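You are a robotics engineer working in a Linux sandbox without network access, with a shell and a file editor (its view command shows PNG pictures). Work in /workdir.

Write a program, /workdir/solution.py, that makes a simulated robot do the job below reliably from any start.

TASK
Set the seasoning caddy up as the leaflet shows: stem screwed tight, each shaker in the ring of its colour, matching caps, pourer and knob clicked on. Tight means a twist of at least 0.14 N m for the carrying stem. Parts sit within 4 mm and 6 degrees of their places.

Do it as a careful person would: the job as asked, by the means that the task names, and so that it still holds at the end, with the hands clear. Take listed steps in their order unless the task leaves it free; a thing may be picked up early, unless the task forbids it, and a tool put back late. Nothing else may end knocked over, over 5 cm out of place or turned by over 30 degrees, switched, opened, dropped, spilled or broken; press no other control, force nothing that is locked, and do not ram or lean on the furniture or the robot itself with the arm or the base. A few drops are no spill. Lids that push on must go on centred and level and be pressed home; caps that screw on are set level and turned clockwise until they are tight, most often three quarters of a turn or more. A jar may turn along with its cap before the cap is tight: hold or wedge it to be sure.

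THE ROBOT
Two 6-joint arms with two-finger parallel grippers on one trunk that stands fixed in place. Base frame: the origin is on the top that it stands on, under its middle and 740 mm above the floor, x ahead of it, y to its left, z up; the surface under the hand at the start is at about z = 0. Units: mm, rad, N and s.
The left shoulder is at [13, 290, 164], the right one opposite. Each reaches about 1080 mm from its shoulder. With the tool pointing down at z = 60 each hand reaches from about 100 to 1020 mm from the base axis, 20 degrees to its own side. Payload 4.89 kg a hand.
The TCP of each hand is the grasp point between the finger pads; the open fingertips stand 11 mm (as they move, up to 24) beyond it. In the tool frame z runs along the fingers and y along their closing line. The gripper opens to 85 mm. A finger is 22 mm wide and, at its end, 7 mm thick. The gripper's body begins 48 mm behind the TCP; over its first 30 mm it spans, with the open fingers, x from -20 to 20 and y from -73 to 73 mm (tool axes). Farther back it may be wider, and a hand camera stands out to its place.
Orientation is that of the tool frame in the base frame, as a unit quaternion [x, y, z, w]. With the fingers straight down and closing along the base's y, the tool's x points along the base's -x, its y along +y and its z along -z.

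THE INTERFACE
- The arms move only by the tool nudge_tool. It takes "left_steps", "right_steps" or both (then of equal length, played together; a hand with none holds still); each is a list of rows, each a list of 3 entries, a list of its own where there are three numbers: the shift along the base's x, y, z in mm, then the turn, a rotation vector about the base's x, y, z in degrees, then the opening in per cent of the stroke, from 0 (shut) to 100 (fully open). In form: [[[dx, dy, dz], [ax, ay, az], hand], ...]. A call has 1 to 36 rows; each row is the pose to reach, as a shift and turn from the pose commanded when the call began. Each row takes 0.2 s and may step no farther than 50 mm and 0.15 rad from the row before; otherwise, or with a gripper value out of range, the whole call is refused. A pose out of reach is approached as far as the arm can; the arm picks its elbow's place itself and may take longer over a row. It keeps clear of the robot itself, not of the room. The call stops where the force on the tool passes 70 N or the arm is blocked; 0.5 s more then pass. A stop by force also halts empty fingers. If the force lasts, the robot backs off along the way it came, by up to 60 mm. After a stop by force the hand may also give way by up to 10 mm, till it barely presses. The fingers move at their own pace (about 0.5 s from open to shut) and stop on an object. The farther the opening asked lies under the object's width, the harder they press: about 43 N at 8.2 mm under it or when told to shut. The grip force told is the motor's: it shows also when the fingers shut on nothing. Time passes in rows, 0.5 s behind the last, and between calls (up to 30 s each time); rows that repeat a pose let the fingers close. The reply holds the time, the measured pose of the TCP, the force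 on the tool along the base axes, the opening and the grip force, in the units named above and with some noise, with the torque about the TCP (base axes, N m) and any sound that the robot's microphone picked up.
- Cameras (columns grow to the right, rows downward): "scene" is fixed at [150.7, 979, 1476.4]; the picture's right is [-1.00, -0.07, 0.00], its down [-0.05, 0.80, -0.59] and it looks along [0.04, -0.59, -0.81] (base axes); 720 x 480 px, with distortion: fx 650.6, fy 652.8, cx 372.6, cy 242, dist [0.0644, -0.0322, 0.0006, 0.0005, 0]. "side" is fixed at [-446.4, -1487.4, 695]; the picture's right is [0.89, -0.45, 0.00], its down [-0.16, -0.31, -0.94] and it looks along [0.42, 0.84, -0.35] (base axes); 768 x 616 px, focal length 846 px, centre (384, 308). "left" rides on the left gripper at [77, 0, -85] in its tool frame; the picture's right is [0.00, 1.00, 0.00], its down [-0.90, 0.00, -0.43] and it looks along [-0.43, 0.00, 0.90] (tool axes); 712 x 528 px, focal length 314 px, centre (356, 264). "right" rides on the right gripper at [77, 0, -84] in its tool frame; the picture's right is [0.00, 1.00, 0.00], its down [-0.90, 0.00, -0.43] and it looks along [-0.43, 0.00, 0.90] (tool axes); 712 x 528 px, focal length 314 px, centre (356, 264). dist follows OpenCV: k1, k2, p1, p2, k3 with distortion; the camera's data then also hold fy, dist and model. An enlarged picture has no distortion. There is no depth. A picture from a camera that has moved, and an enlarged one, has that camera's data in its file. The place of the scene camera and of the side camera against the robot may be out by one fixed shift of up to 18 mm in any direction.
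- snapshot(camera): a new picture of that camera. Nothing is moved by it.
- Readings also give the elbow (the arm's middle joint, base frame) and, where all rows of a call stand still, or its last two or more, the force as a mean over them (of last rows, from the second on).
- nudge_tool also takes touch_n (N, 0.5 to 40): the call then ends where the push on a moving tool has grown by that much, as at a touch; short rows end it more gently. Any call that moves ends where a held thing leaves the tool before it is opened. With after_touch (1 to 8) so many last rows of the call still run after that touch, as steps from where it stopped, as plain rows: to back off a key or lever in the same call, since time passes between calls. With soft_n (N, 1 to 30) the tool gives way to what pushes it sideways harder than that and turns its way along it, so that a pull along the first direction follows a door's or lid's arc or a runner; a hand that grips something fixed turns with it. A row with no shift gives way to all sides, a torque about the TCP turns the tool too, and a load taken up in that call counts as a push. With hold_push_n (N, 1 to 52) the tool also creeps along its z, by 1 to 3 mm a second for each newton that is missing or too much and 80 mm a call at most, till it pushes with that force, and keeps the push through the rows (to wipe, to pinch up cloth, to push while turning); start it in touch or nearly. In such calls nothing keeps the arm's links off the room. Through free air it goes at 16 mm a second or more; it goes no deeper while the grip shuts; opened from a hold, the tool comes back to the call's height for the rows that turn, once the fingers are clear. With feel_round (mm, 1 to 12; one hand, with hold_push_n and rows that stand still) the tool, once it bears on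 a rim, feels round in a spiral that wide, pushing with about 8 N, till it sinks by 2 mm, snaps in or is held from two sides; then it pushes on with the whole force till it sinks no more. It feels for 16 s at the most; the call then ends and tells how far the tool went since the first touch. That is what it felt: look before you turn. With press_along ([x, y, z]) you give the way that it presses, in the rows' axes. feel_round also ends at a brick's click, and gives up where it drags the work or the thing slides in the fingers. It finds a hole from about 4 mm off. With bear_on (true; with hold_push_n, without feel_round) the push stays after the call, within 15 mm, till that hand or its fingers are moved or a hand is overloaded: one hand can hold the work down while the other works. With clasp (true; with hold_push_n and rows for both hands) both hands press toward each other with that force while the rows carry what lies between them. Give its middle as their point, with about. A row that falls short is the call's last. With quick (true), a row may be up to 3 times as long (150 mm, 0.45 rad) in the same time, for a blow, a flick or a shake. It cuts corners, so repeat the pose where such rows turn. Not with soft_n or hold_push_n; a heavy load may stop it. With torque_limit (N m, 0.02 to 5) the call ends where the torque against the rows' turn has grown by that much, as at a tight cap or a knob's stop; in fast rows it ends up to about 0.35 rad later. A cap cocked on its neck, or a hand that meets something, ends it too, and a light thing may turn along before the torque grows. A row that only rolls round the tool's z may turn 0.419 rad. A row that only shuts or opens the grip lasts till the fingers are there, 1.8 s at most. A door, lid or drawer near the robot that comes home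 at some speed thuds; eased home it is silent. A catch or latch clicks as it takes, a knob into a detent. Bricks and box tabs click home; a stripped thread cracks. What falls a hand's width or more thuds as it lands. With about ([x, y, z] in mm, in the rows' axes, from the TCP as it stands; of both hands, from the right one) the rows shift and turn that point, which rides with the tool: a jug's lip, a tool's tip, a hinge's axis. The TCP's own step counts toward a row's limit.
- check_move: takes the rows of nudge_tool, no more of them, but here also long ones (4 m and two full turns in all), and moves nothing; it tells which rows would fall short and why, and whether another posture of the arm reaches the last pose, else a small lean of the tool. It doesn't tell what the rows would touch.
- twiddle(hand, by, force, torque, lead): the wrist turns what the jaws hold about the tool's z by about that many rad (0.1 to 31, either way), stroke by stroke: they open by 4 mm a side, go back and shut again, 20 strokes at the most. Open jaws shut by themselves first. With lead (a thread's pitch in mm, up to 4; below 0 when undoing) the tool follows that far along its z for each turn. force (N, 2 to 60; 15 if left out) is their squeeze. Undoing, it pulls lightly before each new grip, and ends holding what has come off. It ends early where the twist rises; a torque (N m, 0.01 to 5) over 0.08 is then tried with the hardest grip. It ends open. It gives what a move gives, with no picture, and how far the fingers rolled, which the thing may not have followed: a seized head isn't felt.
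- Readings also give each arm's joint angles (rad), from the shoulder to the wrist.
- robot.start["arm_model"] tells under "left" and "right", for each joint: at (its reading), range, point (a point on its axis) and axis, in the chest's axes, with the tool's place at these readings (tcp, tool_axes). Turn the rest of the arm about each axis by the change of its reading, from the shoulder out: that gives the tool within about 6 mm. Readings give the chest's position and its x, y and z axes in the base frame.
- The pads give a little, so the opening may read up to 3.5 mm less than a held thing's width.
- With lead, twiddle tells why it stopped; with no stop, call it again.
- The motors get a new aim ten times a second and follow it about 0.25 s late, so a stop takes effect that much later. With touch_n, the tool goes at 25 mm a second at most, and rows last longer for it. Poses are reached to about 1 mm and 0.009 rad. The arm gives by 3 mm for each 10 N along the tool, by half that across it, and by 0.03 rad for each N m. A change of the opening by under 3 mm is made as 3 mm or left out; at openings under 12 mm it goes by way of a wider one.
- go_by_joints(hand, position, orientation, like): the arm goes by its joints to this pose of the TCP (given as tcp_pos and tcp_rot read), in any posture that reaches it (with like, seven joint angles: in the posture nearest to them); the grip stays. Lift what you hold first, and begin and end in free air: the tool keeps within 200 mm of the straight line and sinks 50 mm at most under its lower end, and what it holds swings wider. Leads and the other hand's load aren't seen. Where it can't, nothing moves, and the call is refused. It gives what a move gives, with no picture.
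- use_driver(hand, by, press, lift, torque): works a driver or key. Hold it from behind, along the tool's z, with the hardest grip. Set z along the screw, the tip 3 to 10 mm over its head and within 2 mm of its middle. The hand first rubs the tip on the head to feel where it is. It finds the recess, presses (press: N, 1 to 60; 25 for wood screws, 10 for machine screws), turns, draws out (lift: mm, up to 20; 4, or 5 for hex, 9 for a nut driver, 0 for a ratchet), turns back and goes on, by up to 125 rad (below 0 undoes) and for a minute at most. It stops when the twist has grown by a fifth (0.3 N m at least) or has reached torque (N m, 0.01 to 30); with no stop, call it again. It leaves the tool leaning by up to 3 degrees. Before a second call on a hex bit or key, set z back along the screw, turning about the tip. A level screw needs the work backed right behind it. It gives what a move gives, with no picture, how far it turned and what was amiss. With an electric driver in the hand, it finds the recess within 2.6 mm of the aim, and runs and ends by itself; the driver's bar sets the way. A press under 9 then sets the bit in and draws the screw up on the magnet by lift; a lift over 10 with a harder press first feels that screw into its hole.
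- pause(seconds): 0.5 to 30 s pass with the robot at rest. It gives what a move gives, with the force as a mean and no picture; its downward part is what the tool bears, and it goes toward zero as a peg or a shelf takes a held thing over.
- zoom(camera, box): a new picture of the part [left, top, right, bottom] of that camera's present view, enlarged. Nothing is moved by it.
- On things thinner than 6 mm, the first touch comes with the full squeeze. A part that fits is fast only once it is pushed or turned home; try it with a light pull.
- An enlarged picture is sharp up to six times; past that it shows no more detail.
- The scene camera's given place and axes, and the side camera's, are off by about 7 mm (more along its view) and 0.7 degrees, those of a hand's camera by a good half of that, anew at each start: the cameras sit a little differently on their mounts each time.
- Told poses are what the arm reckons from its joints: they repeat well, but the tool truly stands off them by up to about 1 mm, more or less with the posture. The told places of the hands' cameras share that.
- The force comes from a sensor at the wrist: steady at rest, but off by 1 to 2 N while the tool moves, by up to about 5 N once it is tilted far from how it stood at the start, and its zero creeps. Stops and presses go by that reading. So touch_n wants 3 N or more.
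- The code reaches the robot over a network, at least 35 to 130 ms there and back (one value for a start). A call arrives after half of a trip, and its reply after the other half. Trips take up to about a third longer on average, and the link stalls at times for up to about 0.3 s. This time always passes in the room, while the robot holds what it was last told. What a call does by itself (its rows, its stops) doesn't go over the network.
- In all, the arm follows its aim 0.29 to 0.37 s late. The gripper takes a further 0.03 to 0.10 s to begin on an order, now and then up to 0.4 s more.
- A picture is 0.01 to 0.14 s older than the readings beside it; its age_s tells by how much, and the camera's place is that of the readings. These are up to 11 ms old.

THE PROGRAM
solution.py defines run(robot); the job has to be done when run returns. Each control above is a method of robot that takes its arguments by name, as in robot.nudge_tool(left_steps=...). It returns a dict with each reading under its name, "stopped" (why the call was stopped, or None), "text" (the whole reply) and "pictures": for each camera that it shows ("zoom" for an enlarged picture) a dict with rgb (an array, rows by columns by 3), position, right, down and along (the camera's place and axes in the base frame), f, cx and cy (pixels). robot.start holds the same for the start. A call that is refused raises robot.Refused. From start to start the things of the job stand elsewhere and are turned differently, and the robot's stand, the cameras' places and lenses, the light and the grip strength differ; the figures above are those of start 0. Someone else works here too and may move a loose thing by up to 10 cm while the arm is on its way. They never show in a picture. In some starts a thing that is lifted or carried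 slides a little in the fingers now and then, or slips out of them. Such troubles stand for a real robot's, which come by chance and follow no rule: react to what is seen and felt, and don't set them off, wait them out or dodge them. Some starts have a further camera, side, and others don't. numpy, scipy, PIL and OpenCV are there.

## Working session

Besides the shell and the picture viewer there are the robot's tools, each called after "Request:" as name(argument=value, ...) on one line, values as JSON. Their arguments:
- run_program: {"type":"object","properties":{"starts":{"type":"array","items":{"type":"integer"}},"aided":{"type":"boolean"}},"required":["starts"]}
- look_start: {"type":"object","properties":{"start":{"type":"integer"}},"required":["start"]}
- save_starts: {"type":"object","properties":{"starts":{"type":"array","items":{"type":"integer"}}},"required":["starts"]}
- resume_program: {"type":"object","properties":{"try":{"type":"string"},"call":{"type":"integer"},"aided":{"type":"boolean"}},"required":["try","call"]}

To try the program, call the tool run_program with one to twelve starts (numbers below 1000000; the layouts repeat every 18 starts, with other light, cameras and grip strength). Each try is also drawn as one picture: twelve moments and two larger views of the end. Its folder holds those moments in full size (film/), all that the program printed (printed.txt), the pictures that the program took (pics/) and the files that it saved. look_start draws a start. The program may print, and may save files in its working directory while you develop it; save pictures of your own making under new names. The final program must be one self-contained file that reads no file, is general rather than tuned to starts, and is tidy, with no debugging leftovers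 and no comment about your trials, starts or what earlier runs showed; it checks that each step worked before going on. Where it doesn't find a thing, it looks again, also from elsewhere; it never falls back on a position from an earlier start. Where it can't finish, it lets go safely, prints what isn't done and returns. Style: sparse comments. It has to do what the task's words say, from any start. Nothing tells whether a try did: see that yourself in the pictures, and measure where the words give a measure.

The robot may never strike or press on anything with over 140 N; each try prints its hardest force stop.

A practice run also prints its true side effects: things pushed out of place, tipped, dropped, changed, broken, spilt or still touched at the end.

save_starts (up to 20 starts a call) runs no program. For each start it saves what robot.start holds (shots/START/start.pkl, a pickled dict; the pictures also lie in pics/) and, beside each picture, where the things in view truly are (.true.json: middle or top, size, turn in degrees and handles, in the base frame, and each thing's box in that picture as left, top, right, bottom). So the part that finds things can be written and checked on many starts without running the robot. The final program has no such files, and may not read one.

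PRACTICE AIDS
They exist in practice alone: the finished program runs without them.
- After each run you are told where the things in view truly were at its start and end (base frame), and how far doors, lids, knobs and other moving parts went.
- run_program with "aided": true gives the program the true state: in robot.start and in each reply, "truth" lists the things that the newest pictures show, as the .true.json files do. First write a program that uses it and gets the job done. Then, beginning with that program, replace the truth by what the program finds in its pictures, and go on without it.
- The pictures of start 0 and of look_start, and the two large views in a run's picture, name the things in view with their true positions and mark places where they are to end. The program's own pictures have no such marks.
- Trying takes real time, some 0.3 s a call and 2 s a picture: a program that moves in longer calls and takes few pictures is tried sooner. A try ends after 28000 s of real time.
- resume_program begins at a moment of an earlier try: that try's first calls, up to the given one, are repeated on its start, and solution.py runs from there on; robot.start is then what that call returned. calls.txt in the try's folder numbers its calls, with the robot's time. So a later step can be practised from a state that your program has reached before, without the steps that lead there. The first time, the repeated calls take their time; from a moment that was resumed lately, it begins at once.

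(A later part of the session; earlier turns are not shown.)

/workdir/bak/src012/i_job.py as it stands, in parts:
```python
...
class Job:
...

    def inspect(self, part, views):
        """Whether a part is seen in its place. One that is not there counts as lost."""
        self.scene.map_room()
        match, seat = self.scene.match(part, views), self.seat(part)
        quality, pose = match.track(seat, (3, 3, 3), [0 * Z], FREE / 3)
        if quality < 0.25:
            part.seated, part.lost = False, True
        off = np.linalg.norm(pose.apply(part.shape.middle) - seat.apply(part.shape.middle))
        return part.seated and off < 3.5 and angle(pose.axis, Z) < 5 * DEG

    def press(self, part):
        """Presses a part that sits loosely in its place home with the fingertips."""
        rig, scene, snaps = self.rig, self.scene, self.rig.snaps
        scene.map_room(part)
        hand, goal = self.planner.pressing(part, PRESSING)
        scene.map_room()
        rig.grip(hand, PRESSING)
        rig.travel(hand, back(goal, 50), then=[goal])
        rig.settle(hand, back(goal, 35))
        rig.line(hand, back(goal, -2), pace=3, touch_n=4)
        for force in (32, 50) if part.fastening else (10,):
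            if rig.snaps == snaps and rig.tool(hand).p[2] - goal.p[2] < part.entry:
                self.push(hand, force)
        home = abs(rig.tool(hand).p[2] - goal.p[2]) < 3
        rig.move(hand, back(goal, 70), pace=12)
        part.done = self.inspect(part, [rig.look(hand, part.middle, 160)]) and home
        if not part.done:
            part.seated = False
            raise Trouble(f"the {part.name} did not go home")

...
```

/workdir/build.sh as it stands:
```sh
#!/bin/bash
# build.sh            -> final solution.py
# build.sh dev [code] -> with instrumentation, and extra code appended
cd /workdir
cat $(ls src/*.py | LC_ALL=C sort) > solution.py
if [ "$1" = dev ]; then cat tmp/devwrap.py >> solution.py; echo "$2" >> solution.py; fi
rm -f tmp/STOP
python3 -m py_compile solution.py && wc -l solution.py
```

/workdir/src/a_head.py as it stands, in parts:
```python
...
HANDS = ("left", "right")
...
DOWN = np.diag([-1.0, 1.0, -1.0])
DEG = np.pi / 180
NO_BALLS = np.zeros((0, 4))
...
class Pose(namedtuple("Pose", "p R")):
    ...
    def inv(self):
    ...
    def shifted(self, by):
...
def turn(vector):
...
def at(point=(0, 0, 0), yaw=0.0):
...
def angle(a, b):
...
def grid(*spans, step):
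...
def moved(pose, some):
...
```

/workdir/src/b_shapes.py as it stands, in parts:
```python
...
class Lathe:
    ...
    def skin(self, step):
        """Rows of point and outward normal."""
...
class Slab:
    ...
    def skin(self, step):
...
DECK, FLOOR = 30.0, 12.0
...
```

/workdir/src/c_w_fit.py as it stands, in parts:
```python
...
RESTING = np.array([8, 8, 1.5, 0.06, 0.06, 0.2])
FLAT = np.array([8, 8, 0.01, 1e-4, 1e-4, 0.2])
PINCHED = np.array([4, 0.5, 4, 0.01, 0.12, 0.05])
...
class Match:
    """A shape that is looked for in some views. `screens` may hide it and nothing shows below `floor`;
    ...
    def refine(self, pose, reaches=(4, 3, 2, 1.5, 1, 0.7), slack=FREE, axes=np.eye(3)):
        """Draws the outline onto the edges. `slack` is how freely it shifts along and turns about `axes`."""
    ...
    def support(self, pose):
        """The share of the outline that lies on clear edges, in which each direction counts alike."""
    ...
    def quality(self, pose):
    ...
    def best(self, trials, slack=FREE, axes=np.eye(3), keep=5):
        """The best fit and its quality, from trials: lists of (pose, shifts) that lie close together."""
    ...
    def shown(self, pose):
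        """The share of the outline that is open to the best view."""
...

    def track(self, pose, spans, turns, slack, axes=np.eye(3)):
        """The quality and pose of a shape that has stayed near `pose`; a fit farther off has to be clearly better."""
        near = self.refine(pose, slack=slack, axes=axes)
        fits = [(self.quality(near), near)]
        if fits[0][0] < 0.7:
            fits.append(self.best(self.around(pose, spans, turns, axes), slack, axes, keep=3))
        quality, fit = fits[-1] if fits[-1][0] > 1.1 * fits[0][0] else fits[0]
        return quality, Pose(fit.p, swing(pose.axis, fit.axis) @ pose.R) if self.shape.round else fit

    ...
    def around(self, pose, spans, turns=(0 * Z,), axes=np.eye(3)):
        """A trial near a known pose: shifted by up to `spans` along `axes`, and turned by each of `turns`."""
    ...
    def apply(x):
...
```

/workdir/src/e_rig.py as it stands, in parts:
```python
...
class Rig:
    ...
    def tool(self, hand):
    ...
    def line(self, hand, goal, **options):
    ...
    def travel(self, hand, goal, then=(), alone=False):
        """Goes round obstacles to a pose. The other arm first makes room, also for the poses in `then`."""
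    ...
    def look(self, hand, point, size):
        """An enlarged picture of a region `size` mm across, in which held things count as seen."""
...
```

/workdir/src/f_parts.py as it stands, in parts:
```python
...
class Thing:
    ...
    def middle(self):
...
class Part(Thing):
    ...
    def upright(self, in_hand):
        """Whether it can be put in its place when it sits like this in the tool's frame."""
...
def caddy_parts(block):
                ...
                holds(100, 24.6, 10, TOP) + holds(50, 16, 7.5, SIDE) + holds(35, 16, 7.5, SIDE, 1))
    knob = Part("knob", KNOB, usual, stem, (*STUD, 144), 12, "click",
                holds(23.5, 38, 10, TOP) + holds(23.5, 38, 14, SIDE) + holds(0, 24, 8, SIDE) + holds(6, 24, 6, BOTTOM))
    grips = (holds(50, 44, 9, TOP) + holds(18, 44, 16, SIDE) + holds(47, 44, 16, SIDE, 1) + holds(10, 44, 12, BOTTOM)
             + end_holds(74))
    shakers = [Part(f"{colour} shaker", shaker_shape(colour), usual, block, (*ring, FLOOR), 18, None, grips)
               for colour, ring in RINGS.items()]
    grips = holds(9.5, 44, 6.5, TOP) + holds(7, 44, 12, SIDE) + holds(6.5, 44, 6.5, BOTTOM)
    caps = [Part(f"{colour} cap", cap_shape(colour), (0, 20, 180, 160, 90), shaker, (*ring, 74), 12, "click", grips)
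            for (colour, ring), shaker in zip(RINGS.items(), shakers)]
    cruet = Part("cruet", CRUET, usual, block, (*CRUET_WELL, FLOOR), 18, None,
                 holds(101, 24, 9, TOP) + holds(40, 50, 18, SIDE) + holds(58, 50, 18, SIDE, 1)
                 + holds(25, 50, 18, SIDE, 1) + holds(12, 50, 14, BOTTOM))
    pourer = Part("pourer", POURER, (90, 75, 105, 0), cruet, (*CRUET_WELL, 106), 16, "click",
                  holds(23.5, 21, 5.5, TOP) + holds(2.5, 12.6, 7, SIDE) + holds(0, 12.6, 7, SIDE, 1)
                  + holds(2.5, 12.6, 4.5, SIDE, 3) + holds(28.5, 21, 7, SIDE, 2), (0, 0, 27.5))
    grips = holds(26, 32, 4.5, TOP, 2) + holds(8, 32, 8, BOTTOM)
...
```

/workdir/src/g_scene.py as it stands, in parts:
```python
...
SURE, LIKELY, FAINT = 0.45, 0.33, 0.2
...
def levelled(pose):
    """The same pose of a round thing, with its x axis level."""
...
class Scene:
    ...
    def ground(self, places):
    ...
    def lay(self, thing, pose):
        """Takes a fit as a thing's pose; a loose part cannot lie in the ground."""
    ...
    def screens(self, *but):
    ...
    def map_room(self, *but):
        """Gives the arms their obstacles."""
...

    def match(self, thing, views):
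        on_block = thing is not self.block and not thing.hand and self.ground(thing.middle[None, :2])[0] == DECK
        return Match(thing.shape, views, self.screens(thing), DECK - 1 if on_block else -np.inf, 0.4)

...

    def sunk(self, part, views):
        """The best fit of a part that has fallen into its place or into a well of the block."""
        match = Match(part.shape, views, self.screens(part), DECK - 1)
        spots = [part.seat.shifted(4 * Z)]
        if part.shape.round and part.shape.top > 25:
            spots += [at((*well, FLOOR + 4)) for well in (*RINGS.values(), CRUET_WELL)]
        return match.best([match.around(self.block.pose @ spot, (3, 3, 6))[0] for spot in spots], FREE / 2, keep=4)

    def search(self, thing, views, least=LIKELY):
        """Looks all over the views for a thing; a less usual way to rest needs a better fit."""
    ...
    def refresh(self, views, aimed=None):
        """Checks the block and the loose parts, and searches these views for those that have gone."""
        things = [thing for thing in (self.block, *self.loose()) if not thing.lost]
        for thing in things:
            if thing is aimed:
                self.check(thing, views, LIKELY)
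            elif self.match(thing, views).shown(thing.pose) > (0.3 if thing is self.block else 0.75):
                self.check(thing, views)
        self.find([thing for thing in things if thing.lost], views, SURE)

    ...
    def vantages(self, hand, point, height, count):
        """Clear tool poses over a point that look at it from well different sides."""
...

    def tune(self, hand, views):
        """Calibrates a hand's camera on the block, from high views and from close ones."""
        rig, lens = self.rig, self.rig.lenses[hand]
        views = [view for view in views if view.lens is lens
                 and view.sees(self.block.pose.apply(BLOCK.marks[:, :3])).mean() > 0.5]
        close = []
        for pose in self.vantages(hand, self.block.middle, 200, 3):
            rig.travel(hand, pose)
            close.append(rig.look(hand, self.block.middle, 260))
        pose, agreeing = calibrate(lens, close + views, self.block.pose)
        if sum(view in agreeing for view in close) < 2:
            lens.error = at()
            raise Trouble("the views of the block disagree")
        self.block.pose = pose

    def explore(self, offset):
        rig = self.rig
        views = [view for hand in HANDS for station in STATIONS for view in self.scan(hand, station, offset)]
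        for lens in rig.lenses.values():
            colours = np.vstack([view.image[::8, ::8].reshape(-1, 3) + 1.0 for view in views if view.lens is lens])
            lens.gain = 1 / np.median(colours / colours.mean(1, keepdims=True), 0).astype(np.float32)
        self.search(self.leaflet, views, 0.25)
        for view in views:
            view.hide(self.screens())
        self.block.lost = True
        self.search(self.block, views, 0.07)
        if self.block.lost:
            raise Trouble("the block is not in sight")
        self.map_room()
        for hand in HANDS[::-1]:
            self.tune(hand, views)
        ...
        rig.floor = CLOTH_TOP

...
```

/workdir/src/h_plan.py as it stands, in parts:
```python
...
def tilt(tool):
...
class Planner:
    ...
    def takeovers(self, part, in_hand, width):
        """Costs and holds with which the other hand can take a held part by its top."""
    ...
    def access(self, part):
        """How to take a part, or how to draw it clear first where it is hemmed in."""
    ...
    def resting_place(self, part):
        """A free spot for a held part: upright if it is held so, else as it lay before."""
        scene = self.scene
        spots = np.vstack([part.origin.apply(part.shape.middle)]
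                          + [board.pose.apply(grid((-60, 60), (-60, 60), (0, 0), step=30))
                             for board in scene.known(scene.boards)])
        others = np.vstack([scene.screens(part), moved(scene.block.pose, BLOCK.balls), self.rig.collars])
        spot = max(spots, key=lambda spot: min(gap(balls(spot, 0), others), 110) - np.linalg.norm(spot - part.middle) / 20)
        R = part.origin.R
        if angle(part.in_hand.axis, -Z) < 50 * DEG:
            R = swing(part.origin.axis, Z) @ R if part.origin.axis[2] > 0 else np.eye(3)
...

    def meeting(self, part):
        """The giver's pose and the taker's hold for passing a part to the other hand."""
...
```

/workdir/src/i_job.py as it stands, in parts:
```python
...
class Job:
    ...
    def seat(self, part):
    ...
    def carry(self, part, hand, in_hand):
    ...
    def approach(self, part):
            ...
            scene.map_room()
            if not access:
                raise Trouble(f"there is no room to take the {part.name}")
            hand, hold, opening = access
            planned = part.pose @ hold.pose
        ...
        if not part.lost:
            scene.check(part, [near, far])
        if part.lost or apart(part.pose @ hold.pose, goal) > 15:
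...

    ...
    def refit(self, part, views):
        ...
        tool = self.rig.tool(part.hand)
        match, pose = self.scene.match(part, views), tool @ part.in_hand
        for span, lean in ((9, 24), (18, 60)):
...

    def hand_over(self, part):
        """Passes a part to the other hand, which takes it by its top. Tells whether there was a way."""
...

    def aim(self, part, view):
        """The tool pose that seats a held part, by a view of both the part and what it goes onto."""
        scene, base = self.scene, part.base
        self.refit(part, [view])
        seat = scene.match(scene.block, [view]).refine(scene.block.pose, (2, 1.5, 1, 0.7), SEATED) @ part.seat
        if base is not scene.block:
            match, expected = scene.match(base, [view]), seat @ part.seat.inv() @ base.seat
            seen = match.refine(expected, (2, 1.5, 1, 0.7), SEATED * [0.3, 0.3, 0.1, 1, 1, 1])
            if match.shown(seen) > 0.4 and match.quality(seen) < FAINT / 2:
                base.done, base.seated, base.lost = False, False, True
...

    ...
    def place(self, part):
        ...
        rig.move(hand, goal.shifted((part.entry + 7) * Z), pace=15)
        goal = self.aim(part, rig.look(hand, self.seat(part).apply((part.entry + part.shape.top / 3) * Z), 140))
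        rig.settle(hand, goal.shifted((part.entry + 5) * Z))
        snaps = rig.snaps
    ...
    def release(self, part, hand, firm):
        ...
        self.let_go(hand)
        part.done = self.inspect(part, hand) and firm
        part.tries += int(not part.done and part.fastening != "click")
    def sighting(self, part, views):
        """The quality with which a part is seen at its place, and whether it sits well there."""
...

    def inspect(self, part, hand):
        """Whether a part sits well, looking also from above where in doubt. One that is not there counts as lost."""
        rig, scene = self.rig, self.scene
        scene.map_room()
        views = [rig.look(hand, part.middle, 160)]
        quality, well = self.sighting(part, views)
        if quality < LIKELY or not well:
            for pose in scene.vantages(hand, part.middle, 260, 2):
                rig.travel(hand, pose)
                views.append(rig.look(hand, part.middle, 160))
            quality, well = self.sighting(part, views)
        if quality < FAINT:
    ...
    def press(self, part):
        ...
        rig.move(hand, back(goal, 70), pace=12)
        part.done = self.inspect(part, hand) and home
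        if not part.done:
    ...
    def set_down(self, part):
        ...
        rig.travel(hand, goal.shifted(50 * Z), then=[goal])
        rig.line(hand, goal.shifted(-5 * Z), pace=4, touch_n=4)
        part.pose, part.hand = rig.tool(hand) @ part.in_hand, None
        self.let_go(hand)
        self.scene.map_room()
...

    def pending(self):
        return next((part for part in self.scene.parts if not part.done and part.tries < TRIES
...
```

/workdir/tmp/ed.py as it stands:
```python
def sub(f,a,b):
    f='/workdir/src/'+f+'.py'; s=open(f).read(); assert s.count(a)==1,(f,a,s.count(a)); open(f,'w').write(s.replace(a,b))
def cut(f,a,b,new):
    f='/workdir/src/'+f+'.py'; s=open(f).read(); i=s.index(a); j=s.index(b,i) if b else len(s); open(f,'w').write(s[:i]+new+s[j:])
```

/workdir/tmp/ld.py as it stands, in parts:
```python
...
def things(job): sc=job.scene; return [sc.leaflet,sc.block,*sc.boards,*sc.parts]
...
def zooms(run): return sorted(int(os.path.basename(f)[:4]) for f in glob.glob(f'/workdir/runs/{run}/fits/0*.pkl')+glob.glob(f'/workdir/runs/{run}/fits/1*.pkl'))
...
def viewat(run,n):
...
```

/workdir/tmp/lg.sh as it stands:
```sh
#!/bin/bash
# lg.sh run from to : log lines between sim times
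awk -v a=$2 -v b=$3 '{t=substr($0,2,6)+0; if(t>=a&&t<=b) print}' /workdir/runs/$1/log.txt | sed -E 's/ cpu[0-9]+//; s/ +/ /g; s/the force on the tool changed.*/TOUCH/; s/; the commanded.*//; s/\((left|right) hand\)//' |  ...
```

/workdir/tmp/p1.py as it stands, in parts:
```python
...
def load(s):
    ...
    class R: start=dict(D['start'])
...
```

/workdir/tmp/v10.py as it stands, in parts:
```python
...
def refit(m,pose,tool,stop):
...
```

```bash
cd /workdir; cat > tmp/v11.py <<'E'
exec(open('/workdir/tmp/ld.py').read())
out=[]; rng=np.random.default_rng(1)
def tr(m,pose,tool,span,lean,keep,step=6):
    near=m.refine(pose,slack=PINCHED,axes=tool.R); qn=m.quality(near)
    q,f=m.best(m.around(pose,(span,0,span),np.outer(range(-lean,lean+1,step),Y*DEG),tool.R),PINCHED,tool.R,keep=keep)
    return (q,f) if q>1.1*qn else (qn,near)
def A(m,P,tool):
    for _ in range(2): q,P=tr(m,P,tool,12,24,3)
    return q,P
def B(m,P,tool):
    q,P=tr(m,P,tool,12,24,9); return tr(m,P,tool,6,12,5)
def C(m,P,tool):
    T=[m.around(P.shifted(tool.axis*z),(12,0,3),np.outer(range(-24,25,6),Y*DEG),tool.R)[0] for z in (-9,0,9)]
    near=m.refine(P,slack=PINCHED,axes=tool.R); qn=m.quality(near); q,f=m.best(T,PINCHED,tool.R,keep=9)
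    q,P=(q,f) if q>1.1*qn else (qn,near)
    return tr(m,P,tool,6,12,3)
for run in sys.argv[1:]:
    first_in={}
    for n in zooms(run):
        D=pickle.load(open(f'/workdir/runs/{run}/fits/{n:04d}.pkl','rb'))
        held=[(i,t) for i,t in enumerate(D['state']['things']) if t.get('hand')]
        if not held: first_in={}; continue
        i,t=held[0]
        if t['hand']!=D['hand']: continue
        job,v=viewat(run,n); p=things(job)[i]; sc=job.scene; tool=job.rig.tool(p.hand)
        nominal=first_in.setdefault((i,p.hand),p.in_hand)
        m=sc.match(p,[v]); m.trust=1; P0=tool@nominal
        if m.shown(P0)<.2 or ('shaker' in p.name or 'cap' in p.name) and rng.random()<.6: continue
        q0,T=tr(m,P0,tool,9,24,3)
        def d(A): return np.linalg.norm(A.apply(p.shape.middle)-T.apply(p.shape.middle)), angle(A.axis,T.axis)/DEG
        e=rng.uniform(-1,1,3)*[8,10,15]; G=tool@at((0,0,12))@Pose(np.array([e[0],0,e[1]]),turn(Y*e[2]*DEG))@at((0,0,-12))@tool.inv()@T
        r=[]
        for f in (A,B,C):
            t0=time.time(); q,F=f(m,G,tool); r.append((q/q0,*d(F),time.time()-t0))
        out.append((run,n,p.name,angle(nominal.axis,-Z)/DEG,r))
pickle.dump(out,open(f'/workdir/tmp/wide_{sys.argv[1]}.pkl','wb'))
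E
time (python3 tmp/v11.py 013_start{36,37,38,39,40,41} & python3 tmp/v11.py 013_start{43,46,47,48,50,51}; wait); cat > tmp/v11s.py <<'E'
import pickle,glob,numpy as np,collections
np.set_printoptions(precision=2,suppress=True)
O=sum([pickle.load(open(f,'rb')) for f in glob.glob('/workdir/tmp/wide_013*.pkl')],[])
S=collections.defaultdict(list)
for o in O: S[o[2].split()[-1],'up' if o[3]<45 else 'side'].append(o[4])
for k,v in sorted(S.items()):
    v=np.array(v); bad=(v[...,1]>3)|(v[...,2]>5)
    print(k,len(v),'bad',bad.sum(0),'of which worse q',(bad&(v[...,0]<.95)).sum(0),'time',v[...,3].mean(0))
E
python3 tmp/v11s.py; grep -B12 -m1 "place blue cap" runs/013_start36/log.txt | cut -c1-150; grep "search blue cap" runs/013_start36/log.txt
```

```text
('cap', 'up') 36 bad [8 2 6] of which worse q [6 0 4] time [0.14 0.27 0.26]
('cruet', 'side') 8 bad [2 1 2] of which worse q [1 0 1] time [0.16 0.32 0.31]
('cruet', 'up') 18 bad [1 0 1] of which worse q [1 0 1] time [0.16 0.3  0.27]
('knob', 'up') 25 bad [0 0 0] of which worse q [0 0 0] time [0.12 0.23 0.21]
('pourer', 'side') 14 bad [0 1 1] of which worse q [0 0 0] time [0.11 0.2  0.2 ]
('pourer', 'up') 14 bad [8 7 6] of which worse q [4 3 4] time [0.13 0.23 0.21]
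('scoop', 'up') 18 bad [1 1 1] of which worse q [0 0 0] time [0.2  0.36 0.33]
('shaker', 'side') 9 bad [1 0 0] of which worse q [1 0 0] time [0.18 0.34 0.31]
('shaker', 'up') 44 bad [3 1 0] of which worse q [3 1 0] time [0.18 0.34 0.32]
('stem', 'up') 27 bad [2 2 2] of which worse q [1 1 2] time [0.13 0.24 0.23]
[ 909.8 #465 cpu85]    . l {} pos[226.8, -49.8, 114.5] F[-1.5, 1.8, 23.1] w14.0  snap
[ 909.8 #465 cpu85]  lean left [ -0.  -0. -12.] -> z114.5 F[-1.5  1.8 23.1]
[ 911.1 #466 cpu85]  lean left [-1.3  2.6 21.9] -> z114.6 F[ 1.4 -0.9  7.9]
[ 913.3 #468 cpu86]    ~ yellow cap q0.70 d[ 0.3 -0.5  2. ] 0.5deg
[ 913.3 #468 cpu86]  sighting yellow cap q0.70 True views1
[ 913.3 #468 cpu86] pick blue cap
[ 913.3 #468 cpu86]  access blue cap right w44 op68 tilt1 lean0
[ 920.6 #471 cpu87]    ~ blue cap q0.74 d[-0.9  0.4  1.2] 0.7deg
[ 920.6 #471 cpu87]    ~ pourer q0.47 d[-1.6  2.3 -0.3] 1.6deg
[ 922.7 #473 cpu87]    ~ blue cap q0.70 d[-0.3 -0.2 -0. ] 0.3deg
[ 922.7 #473 cpu87]    ~ blue cap q0.78 d[ 0.3  0.2 -0.3] 0.5deg
[ 929.4 #477 cpu87]    . r {'touch_n': 6} pos[346.0, -407.3, 33.1] F[0.9, 0.0, 0.2] w68.4 
[ 933.3 #479 cpu87] place blue cap
[  73.9 #43 cpu16]  search blue cap q0.79 [ 346.6 -407.    16.5] ax[  0   3 100]
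real	1m39.425s
user	3m3.014s
sys	0m1.857s
```

```bash
cd /workdir; python3 - <<'E'
exec(open('/workdir/tmp/ed.py').read())
sub('c_w_fit','def track(self, pose, spans, turns, slack, axes=np.eye(3)):','def track(self, pose, spans, turns, slack, axes=np.eye(3), keep=3):')
sub('c_w_fit','slack, axes, keep=3))','slack, axes, keep))')
sub('f_parts','shaker, (*ring, 74), 12, "click", grips)','shaker, (*ring, 74.8), 11, "click", grips)')
cut('g_scene','    def match(self','    def sunk(','''    def match(self, thing, views, coloured=True):
        on_block = thing is not self.block and not thing.hand and self.ground(thing.middle[None, :2])[0] == DECK
        return Match(thing.shape, views, self.screens(thing), DECK - 1 if on_block else -np.inf,
                     0.4 if coloured and not thing.hand else 1)

    def check(self, thing, views, needed=FAINT):
        """Follows a thing in some views, or marks it as lost. Gives the quality of the fit."""
        part = isinstance(thing, Part)
        turns = np.outer(range(-20, 21, 5) if part else (-2, 0, 2), Z * DEG)
        quality, pose = self.match(thing, views).track(thing.pose, (12, 12, 0), turns, RESTING if part else FLAT)
        thing.lost, thing.sought = quality < needed, False
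        if quality > LIKELY:
            self.lay(thing, pose)
        return quality

    def examine(self, part, views):
        """Checks a part in close views, also for whether it rests in another way than was thought."""
        quality = self.check(part, views)
        if quality < SURE and part.tries and not part.seated:
            self.search(part, views, max(1.1 * quality, LIKELY))
        if part.shape.round and not part.seated:
            match = self.match(part, views, coloured=False)
            flipped = match.around(part.pose @ Pose(part.shape.top * Z, DOWN), (6, 6, 0))
            quality, pose = match.best(flipped, RESTING, keep=1)
            if quality > max(match.support(part.pose), SURE):
                self.lay(part, pose)

''')
sub('g_scene','''            elif self.match(thing, views).shown(thing.pose) > (0.3 if thing is self.block else 0.75):
                self.check(thing, views)
''','''            elif self.match(thing, views).shown(thing.pose) > (0.3 if thing is self.block else 0.75):
                self.check(thing, views, LIKELY if thing is self.block else FAINT)
''')
sub('g_scene','''    def tune(self''','''    def overlook(self, point, height, size):
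        """Two views of a point from above, by the nearest hand that has room there."""
        rig, views = self.rig, []
        for hand in sorted(HANDS, key=lambda hand: np.linalg.norm(rig.tool(hand).p - point)):
            for pose in () if views else self.vantages(hand, point, height, 2):
                rig.travel(hand, pose)
                views.append(rig.look(hand, point, size))
        return views

    def tune(self''')
sub('g_scene','self.search(self.block, views, 0.07)','self.search(self.block, views, 0.04)')
sub('i_job','''            if not access:
                raise''','''            if not access:
                scene.examine(part, scene.overlook(part.middle, 220, 200))
                raise''')
sub('i_job','''            scene.check(part, [near, far])''','''            scene.examine(part, [near, far])''')
cut('i_job','        match, pose = self.scene.match(part, views), tool @ part.in_hand','    def hand_over(','''        match, quality, pose = self.scene.match(part, views), 0, tool @ part.in_hand
        for span, lean, enough in ((12, 24, 1), (21, 60, 0.38), (6, 12, 1)):
            if quality < enough:
                turns = np.outer(range(-lean, lean + 1, 6), Y * DEG)
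                quality, pose = match.track(pose, (span, 0, span), turns, PINCHED, tool.R, keep=9)
        if quality > LIKELY:
            self.carry(part, part.hand, tool.inv() @ pose)

''')
sub('i_job','''        scene, base = self.scene, part.base
        self.refit(part, [view])
''','''        scene, base = self.scene, part.base
''')
sub('i_job','scene.match(base, [view]), seat @','scene.match(base, [view], coloured=False), seat @')
sub('i_job','match.quality(seen) < FAINT / 2:','match.quality(seen) < 0.15:')
sub('i_job','''        goal = self.aim(part, rig.look(hand, self.seat(part).apply((part.entry + part.shape.top / 3) * Z), 140))
''','''        view = rig.look(hand, self.seat(part).apply((part.entry + part.shape.top / 3) * Z), 140)
        self.refit(part, [view])
        goal = self.aim(part, view)
''')
sub('i_job','''            for pose in scene.vantages(hand, part.middle, 260, 2):
                rig.travel(hand, pose)
                views.append(rig.look(hand, part.middle, 160))
            quality, well = self.sighting(part, views)''','''            quality, well = self.sighting(part, views + scene.overlook(part.middle, 260, 160))''')
sub('i_job','''        rig.line(hand, goal.shifted(-5 * Z), pace=4, touch_n=4)
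        part.pose, part.hand = rig.tool(hand) @ part.in_hand, None
''','''        rig.line(hand, goal.shifted(-10 * Z), pace=4, touch_n=4)
        part.pose, part.hand = spot, None
''')
cut('i_job','        rig, scene = self.rig, self.scene\n        hand, views = min(HANDS','    def pending(','''        scene = self.scene
        views = scene.overlook(scene.block.middle + 50 * Z, 300, 320)
        done = [part for part in scene.parts if part.done]
        for part in done if views else ():
            if not any(other.base is part for other in done) and self.sighting(part, views)[0] < FAINT:
                self.inspect(part, views)

''')
sub('i_job','''    def inspect(self, part, hand):''','''    def inspect(self, part, views):''')
sub('i_job','''        rig, scene = self.rig, self.scene
        scene.map_room()
        views = [rig.look(hand, part.middle, 160)]
''','''        scene = self.scene
        scene.map_room()
''')
sub('i_job','part.done = self.inspect(part, hand) and firm','part.done = self.inspect(part, [self.rig.look(hand, part.middle, 160)]) and firm')
sub('i_job','part.done = self.inspect(part, hand) and home','part.done = self.inspect(part, [rig.look(hand, part.middle, 160)]) and home')
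E
cat > tmp/p2.py <<'E'
# offline: plan for flipped / odd resting parts
exec(open('/workdir/tmp/p1.py').read().split("if __name__")[0])
rig,sc,pl=load(21)
for p in sc.parts:
    for tl in (180,90):
        if 'black' in p.name or 'blue' in p.name or 'yellow' in p.name or (tl==180 and p.name in('stem','pourer')): continue
        keep=p.pose; R=turn(Z*.7)@turn(X*tl*DEG); p.pose=Pose(np.array([430,-130.,-(p.shape.skin[:,:3]@R[2]).min()]),R)
        if p.shape.round: p.pose=levelled(p.pose)
        sc.map_room(p); t0=time.time(); g=pl.access(p); x=''
        if g:
            h,hold,op=g; ih=hold.pose.inv(); x=f'{h} w{hold.width} op{op} tilt{tilt(p.pose@hold.pose):.0f} lean{angle(hold.pose.axis,-Z)/DEG:.0f}'
            if not p.upright(ih):
                p.hand=h; p.in_hand=ih; rig.reading[h+'_width']=hold.width; rig.load[h]=moved(ih,p.shape.balls); sc.map_room(p)
                n=len(pl.takeovers(p,ih,hold.width)); m=pl.meeting(p)
                if m: pose,h2=m; x+=f' HO({n}) {pose.p.round()} t{tilt(pose):.0f}/{tilt(pose@ih@h2.pose):.0f} lean{angle(h2.pose.axis,-Z)/DEG:.0f} w{h2.width}'
                else: x+=f' NO MEETING ({n})'
                rig.load[h]=NO_BALLS; p.hand=None
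        print(p.name,tl,x or 'NONE','%.0fs'%(time.time()-t0)); p.pose=keep
    p.seated=True
E
python3 tmp/p2.py
```

```text
stem 90 NONE 3s
knob 180 right w24 op48 tilt0 lean180 HO(120) [491. 125. 202.] t79/101 lean0 w38 10s
knob 90 right w24 op48 tilt0 lean90 HO(120) [ 494. -149.  170.] t50/44 lean0 w38 2s
red shaker 180 right w44 op68 tilt0 lean180 HO(120) [ 398. -107.  177.] t95/85 lean0 w44 8s
red shaker 90 right w74 op85.0 tilt0 lean90 HO(48) [ 463. -162.  174.] t47/43 lean0 w44 3s
red cap 180 NONE 3s
red cap 90 right w44 op68 tilt0 lean90 HO(18) [451. -43. 170.] t58/32 lean0 w44 1s
cruet 180 right w50 op74 tilt0 lean180 HO(120) [418.  68. 200.] t82/98 lean0 w24 10s
cruet 90 right w50 op74 tilt45 lean135 HO(120) [489. -50. 175.] t71/64 lean0 w24 5s
pourer 90 NONE 3s
scoop 180 right w32 op56 tilt0 lean180 HO(56) [421. 107. 228.] t71/94 lean15 w12 25s
scoop 90 NONE 0s
```

```bash
cd /workdir; python3 - <<'E'
s=open('/workdir/tmp/p2.py').read()
s=s.replace("for p in sc.parts:\n","sc.map_room(); G=grid((200,480),(-500,500),(10,10),step=20); spot=G[rig.room.query(G)[0].argmax()]; print(spot,rig.room.query(spot)[0])\nfor p in sc.parts:\n",1).replace("430,-130.,","*spot[:2],")
open('/workdir/tmp/p2.py','w').write(s)
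E
python3 tmp/p2.py
```

```text
[ 480. -500.   10.] 131.28251626427854
stem 90 right w16 op40 tilt0 lean90 HO(24) [337. -34. 180.] t46/44 lean0 w24.6 1s
knob 180 right w24 op48 tilt0 lean180 HO(120) [396. 105. 204.] t90/90 lean0 w38 4s
knob 90 right w38 op62 tilt0 lean90 HO(14) [406.  59. 192.] t45/46 lean0 w38 2s
red shaker 180 right w44 op68 tilt0 lean180 HO(120) [ 339. -145.  201.] t97/83 lean0 w44 5s
red shaker 90 right w44 op68 tilt0 lean90 HO(120) [481.  52. 171.] t50/41 lean0 w44 2s
red cap 180 right w44 op68 tilt0 lean180 HO(50) [500. 120. 172.] t79/101 lean0 w44 4s
red cap 90 right w44 op68 tilt0 lean90 HO(18) [434.  13. 176.] t47/43 lean0 w44 1s
cruet 180 right w50 op74 tilt0 lean180 HO(120) [342.  -1. 238.] t87/93 lean0 w24 5s
cruet 90 right w50 op74 tilt0 lean90 HO(120) [372. -73. 172.] t50/40 lean0 w24 2s
pourer 90 right w12.6 op36.6 tilt0 lean90 HO(72) [ 460. -111.  174.] t41/49 lean0 w21 2s
scoop 180 right w32 op56 tilt0 lean180 HO(56) [ 386. -109.  218.] t89/76 lean15 w12 20s
scoop 90 right w32 op56 tilt0 lean90 HO(16) [471.  10. 181.] t48/43 lean0 w12 2s
```

```bash
cd /workdir; ls runs/013_start39/fits/state_22*
./build.sh dev "RESUME=('013_start39',228); LIMIT_T=570"
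```

```text
runs/013_start39/fits/state_222.pkl
runs/013_start39/fits/state_228.pkl
1996 solution.py
```

Request:
resume_program(try="013_start39", call=228)

```text
start 39: the program ran to its end; ended at 584 s after 56 calls; force stops 0; side effects: none; picture: runs/015_start39/film.png
truly, at the start (base frame, mm): caddy block middle [326.0, 73.0, 22.0], turned -91.0 degrees; paprika shaker middle [329.0, 314.0, 45.0], turned -93.0 degrees; pepper shaker middle [470.0, 262.0, 37.0], turned -2.0 degrees; garlic shaker middle [328.0, 394.0, 45.0], turned -93.0 degrees; salt shaker middle [132.0, 308.0, 22.0], turned 90.0 degrees; oil cruet middle [355.0, 509.0, 63.0], turned 180.0 degrees; measuring scoop middle [204.0, 426.0, 20.0], turned -32.0 degrees; red cap middle [245.0, -255.0, 14.0], turned -69.0 degrees; black cap middle [266.0, -185.0, 16.0], turned -4.0 degrees; yellow cap middle [201.0, -379.0, 8.0], turned -32.0 degrees; blue cap middle [364.0, -271.0, 16.0], turned 22.0 degrees; oil pourer middle [518.0, -239.0, 11.0], turned -14.0 degrees; carrying stem middle [443.0, -164.0, 70.0], turned -89.0 degrees; wooden knob middle [165.0, -106.0, 17.0], turned 89.0 degrees; caddy leaflet middle [633.0, 30.0, 133.0], turned -89.0 degrees; shaker board middle [333.0, 394.0, 4.0], turned -93.0 degrees
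truly, at the end (base frame, mm): caddy block middle [326.0, 73.0, 22.0], turned -91.0 degrees; paprika shaker middle [369.0, 188.0, 49.0], turned -109.0 degrees; pepper shaker middle [366.0, 121.0, 49.0], turned 162.0 degrees; garlic shaker middle [300.0, 190.0, 49.0], turned -140.0 degrees; salt shaker middle [299.0, 122.0, 49.0], turned -38.0 degrees; oil cruet middle [355.0, 509.0, 63.0], turned 180.0 degrees; measuring scoop middle [204.0, 427.0, 20.0], turned -32.0 degrees; red cap middle [369.0, 188.0, 83.0], turned -66.0 degrees; black cap middle [266.0, -185.0, 16.0], turned -4.0 degrees; yellow cap middle [201.0, -379.0, 8.0], turned -32.0 degrees; blue cap middle [363.0, -271.0, 16.0], turned 22.0 degrees; oil pourer middle [518.0, -239.0, 11.0], turned -14.0 degrees; carrying stem middle [345.0, 61.0, 94.0], turned -49.0 degrees; wooden knob middle [345.0, 61.0, 161.0], turned 88.0 degrees; cap board middle [374.0, -245.0, 13.0], turned -89.0 degrees; shaker board middle [333.0, 394.0, 4.0], turned -93.0 degrees
```

```bash
cd /workdir; tmp/lg.sh 015_start39 0 600 150
```

```text
[ 0.0 #228] pick red cap
[ 0.0 #228] access red cap right w44 op68 tilt1 lean0
[ 502.9 #231] ~ red cap q0.58 d[-0.3 0. -0.1] 1.7deg
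[ 504.9 #233] ~ red cap q0.56 d[-0. -0.2 1. ] 0.8deg
[ 504.9 #233] ~ red cap q0.62 d[ 0. -0.1 0.1] 0.0deg
[ 504.9 #233] TROUBLE in pick red cap : the red cap has moved
[ 504.9 #233] recover 
[ 504.9 #233] pick red cap
[ 504.9 #233] access red cap right w44 op68 tilt0 lean180
[ 509.8 #235] ~ red cap q0.70 d[-0.1 0.7 -1.2] 1.2deg
[ 511.8 #237] ~ red cap q0.64 d[-0. -0.9 0.5] 1.0deg
[ 511.8 #237] ~ red cap q0.72 d[-0. 0.6 -0.8] 0.4deg
[ 517.9 #241] . r {'touch_n': 6} pos[278.1, -97.7, 25.7] F[-0.4, -0.2, 0.5] w68.4 
[ 521.7 #243] hand_over red cap
[ 521.7 #244] ~ red cap q0.56 d[-0.7 -0.7 -0.2] 0.2deg
[ 521.7 #244] ~ red cap q0.57 d[-0.1 0.2 -0.2] 0.3deg
[ 529.0 #247] ~ red cap q0.63 d[-0.4 0.3 -0.9] 0.3deg
[ 529.0 #247] ~ red cap q0.63 d[ 0. 0. -0.] 0.2deg
[ 533.9 #250] ~ red cap q0.70 d[0.4 0.5 1.1] 0.8deg
[ 540.1 #254] . l {'touch_n': 6} pos[428.8, -47.9, 238.6] F[4.2, 1.7, 4.5] w63.6 
[ 544.8 #257] place red cap
[ 548.7 #259] ~ red cap q0.59 d[-0.3 1. -1.5] 0.2deg
[ 548.7 #259] ~ red cap q0.58 d[-0. 0. -0.] 0.1deg
[ 548.7 #259] ~ scoop q0.38 d[ 2. -0.7 0.1] 1.8deg
[ 548.7 #259] aim red cap goal [370.7 182.9 103.3] seat [ 0.2 -0.2 -0.2] in_hand [ 1.8 -0.3 29.2] ax[-26 0 -97] baseq0.54 shown0.86
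[ 551.1 #261] ~ red cap q0.61 d[0. 0.1 0.2] 0.1deg
[ 551.1 #261] ~ red cap q0.61 d[0. 0. 0.] 0.0deg
[ 551.1 #261] aim red cap goal [370.6 182.9 103. ] seat [ 0.1 -0.2 -0.3] in_hand [ 1.7 -0.4 29.1] ax[-26 1 -97] baseq0.32 shown0.67
[ 557.2 #265] . l {'touch_n': 4} pos[370.4, 182.8, 104.5] F[-0.5, 0.2, 0.9] w44.0 row 10 : TOUCH
[ 558.5 #266] lean left [ -0. -0. -12.] -> z104.3 F[-2.4 1. 11.2]
[ 559.8 #267] lean left [ -0. -0. -10.7] -> z104.3 F[-2.1 0.3 18.9]
[ 561.1 #268] lean left [-0. -0. -3.] -> z103.9 F[-2.8 0.4 21.4]
[ 562.3 #269] lean left [-2.3 0.2 20.5] -> z104.2 F[0.5 0.6 2.8]
[ 562.3 #269] insert red cap short 1.2 side [-0.4 0. ]
[ 565.7 #272] ~ red cap q0.66 d[-0.1 -0.6 1.7] 0.3deg
[ 565.7 #272] sighting red cap q0.66 True views1
[ 565.7 #272] press red cap
[ 576.7 #278] . l {'touch_n': 4} pos[367.8, 188.7, 116.5] F[0.3, 0.6, 1.2] w14.4 row 14 : TOUCH
[ 578.0 #279] lean left [ -0. -0. -12.] -> z116.3 F[-0.6 1.1 10.7]
[ 579.2 #280] lean left [ -0. -0. -12.] -> z116.1 F[-1.3 1.9 21.1]
[ 581.2 #281] . l {} pos[368.3, 188.7, 115.1] F[-5.3, 4.6, 30.5] w12.4 snap
[ 581.2 #281] lean left [ -0. -0. -12.] -> z115.1 F[-5.3 4.6 30.5]
[ 582.1 #282] . l {} pos[367.2, 189.0, 115.5] F[0.5, 0.9, 3.0] w14.4 row 3 : the held thing left the tool
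[ 582.1 #282] lean left [-5.6 4. 29.3] -> z115.5 F[0.5 0.9 3. ]
[ 584.1 #284] ~ red cap q0.65 d[ 0.6 -0.7 1.1] 0.2deg
[ 584.1 #284] sighting red cap q0.65 True views1
[ 584.1 #284] STOPPED
```

```bash
cd /workdir; ./build.sh dev "LIMIT_T=1400; LIMIT_TRIES=8"
```

```text
1996 solution.py
```

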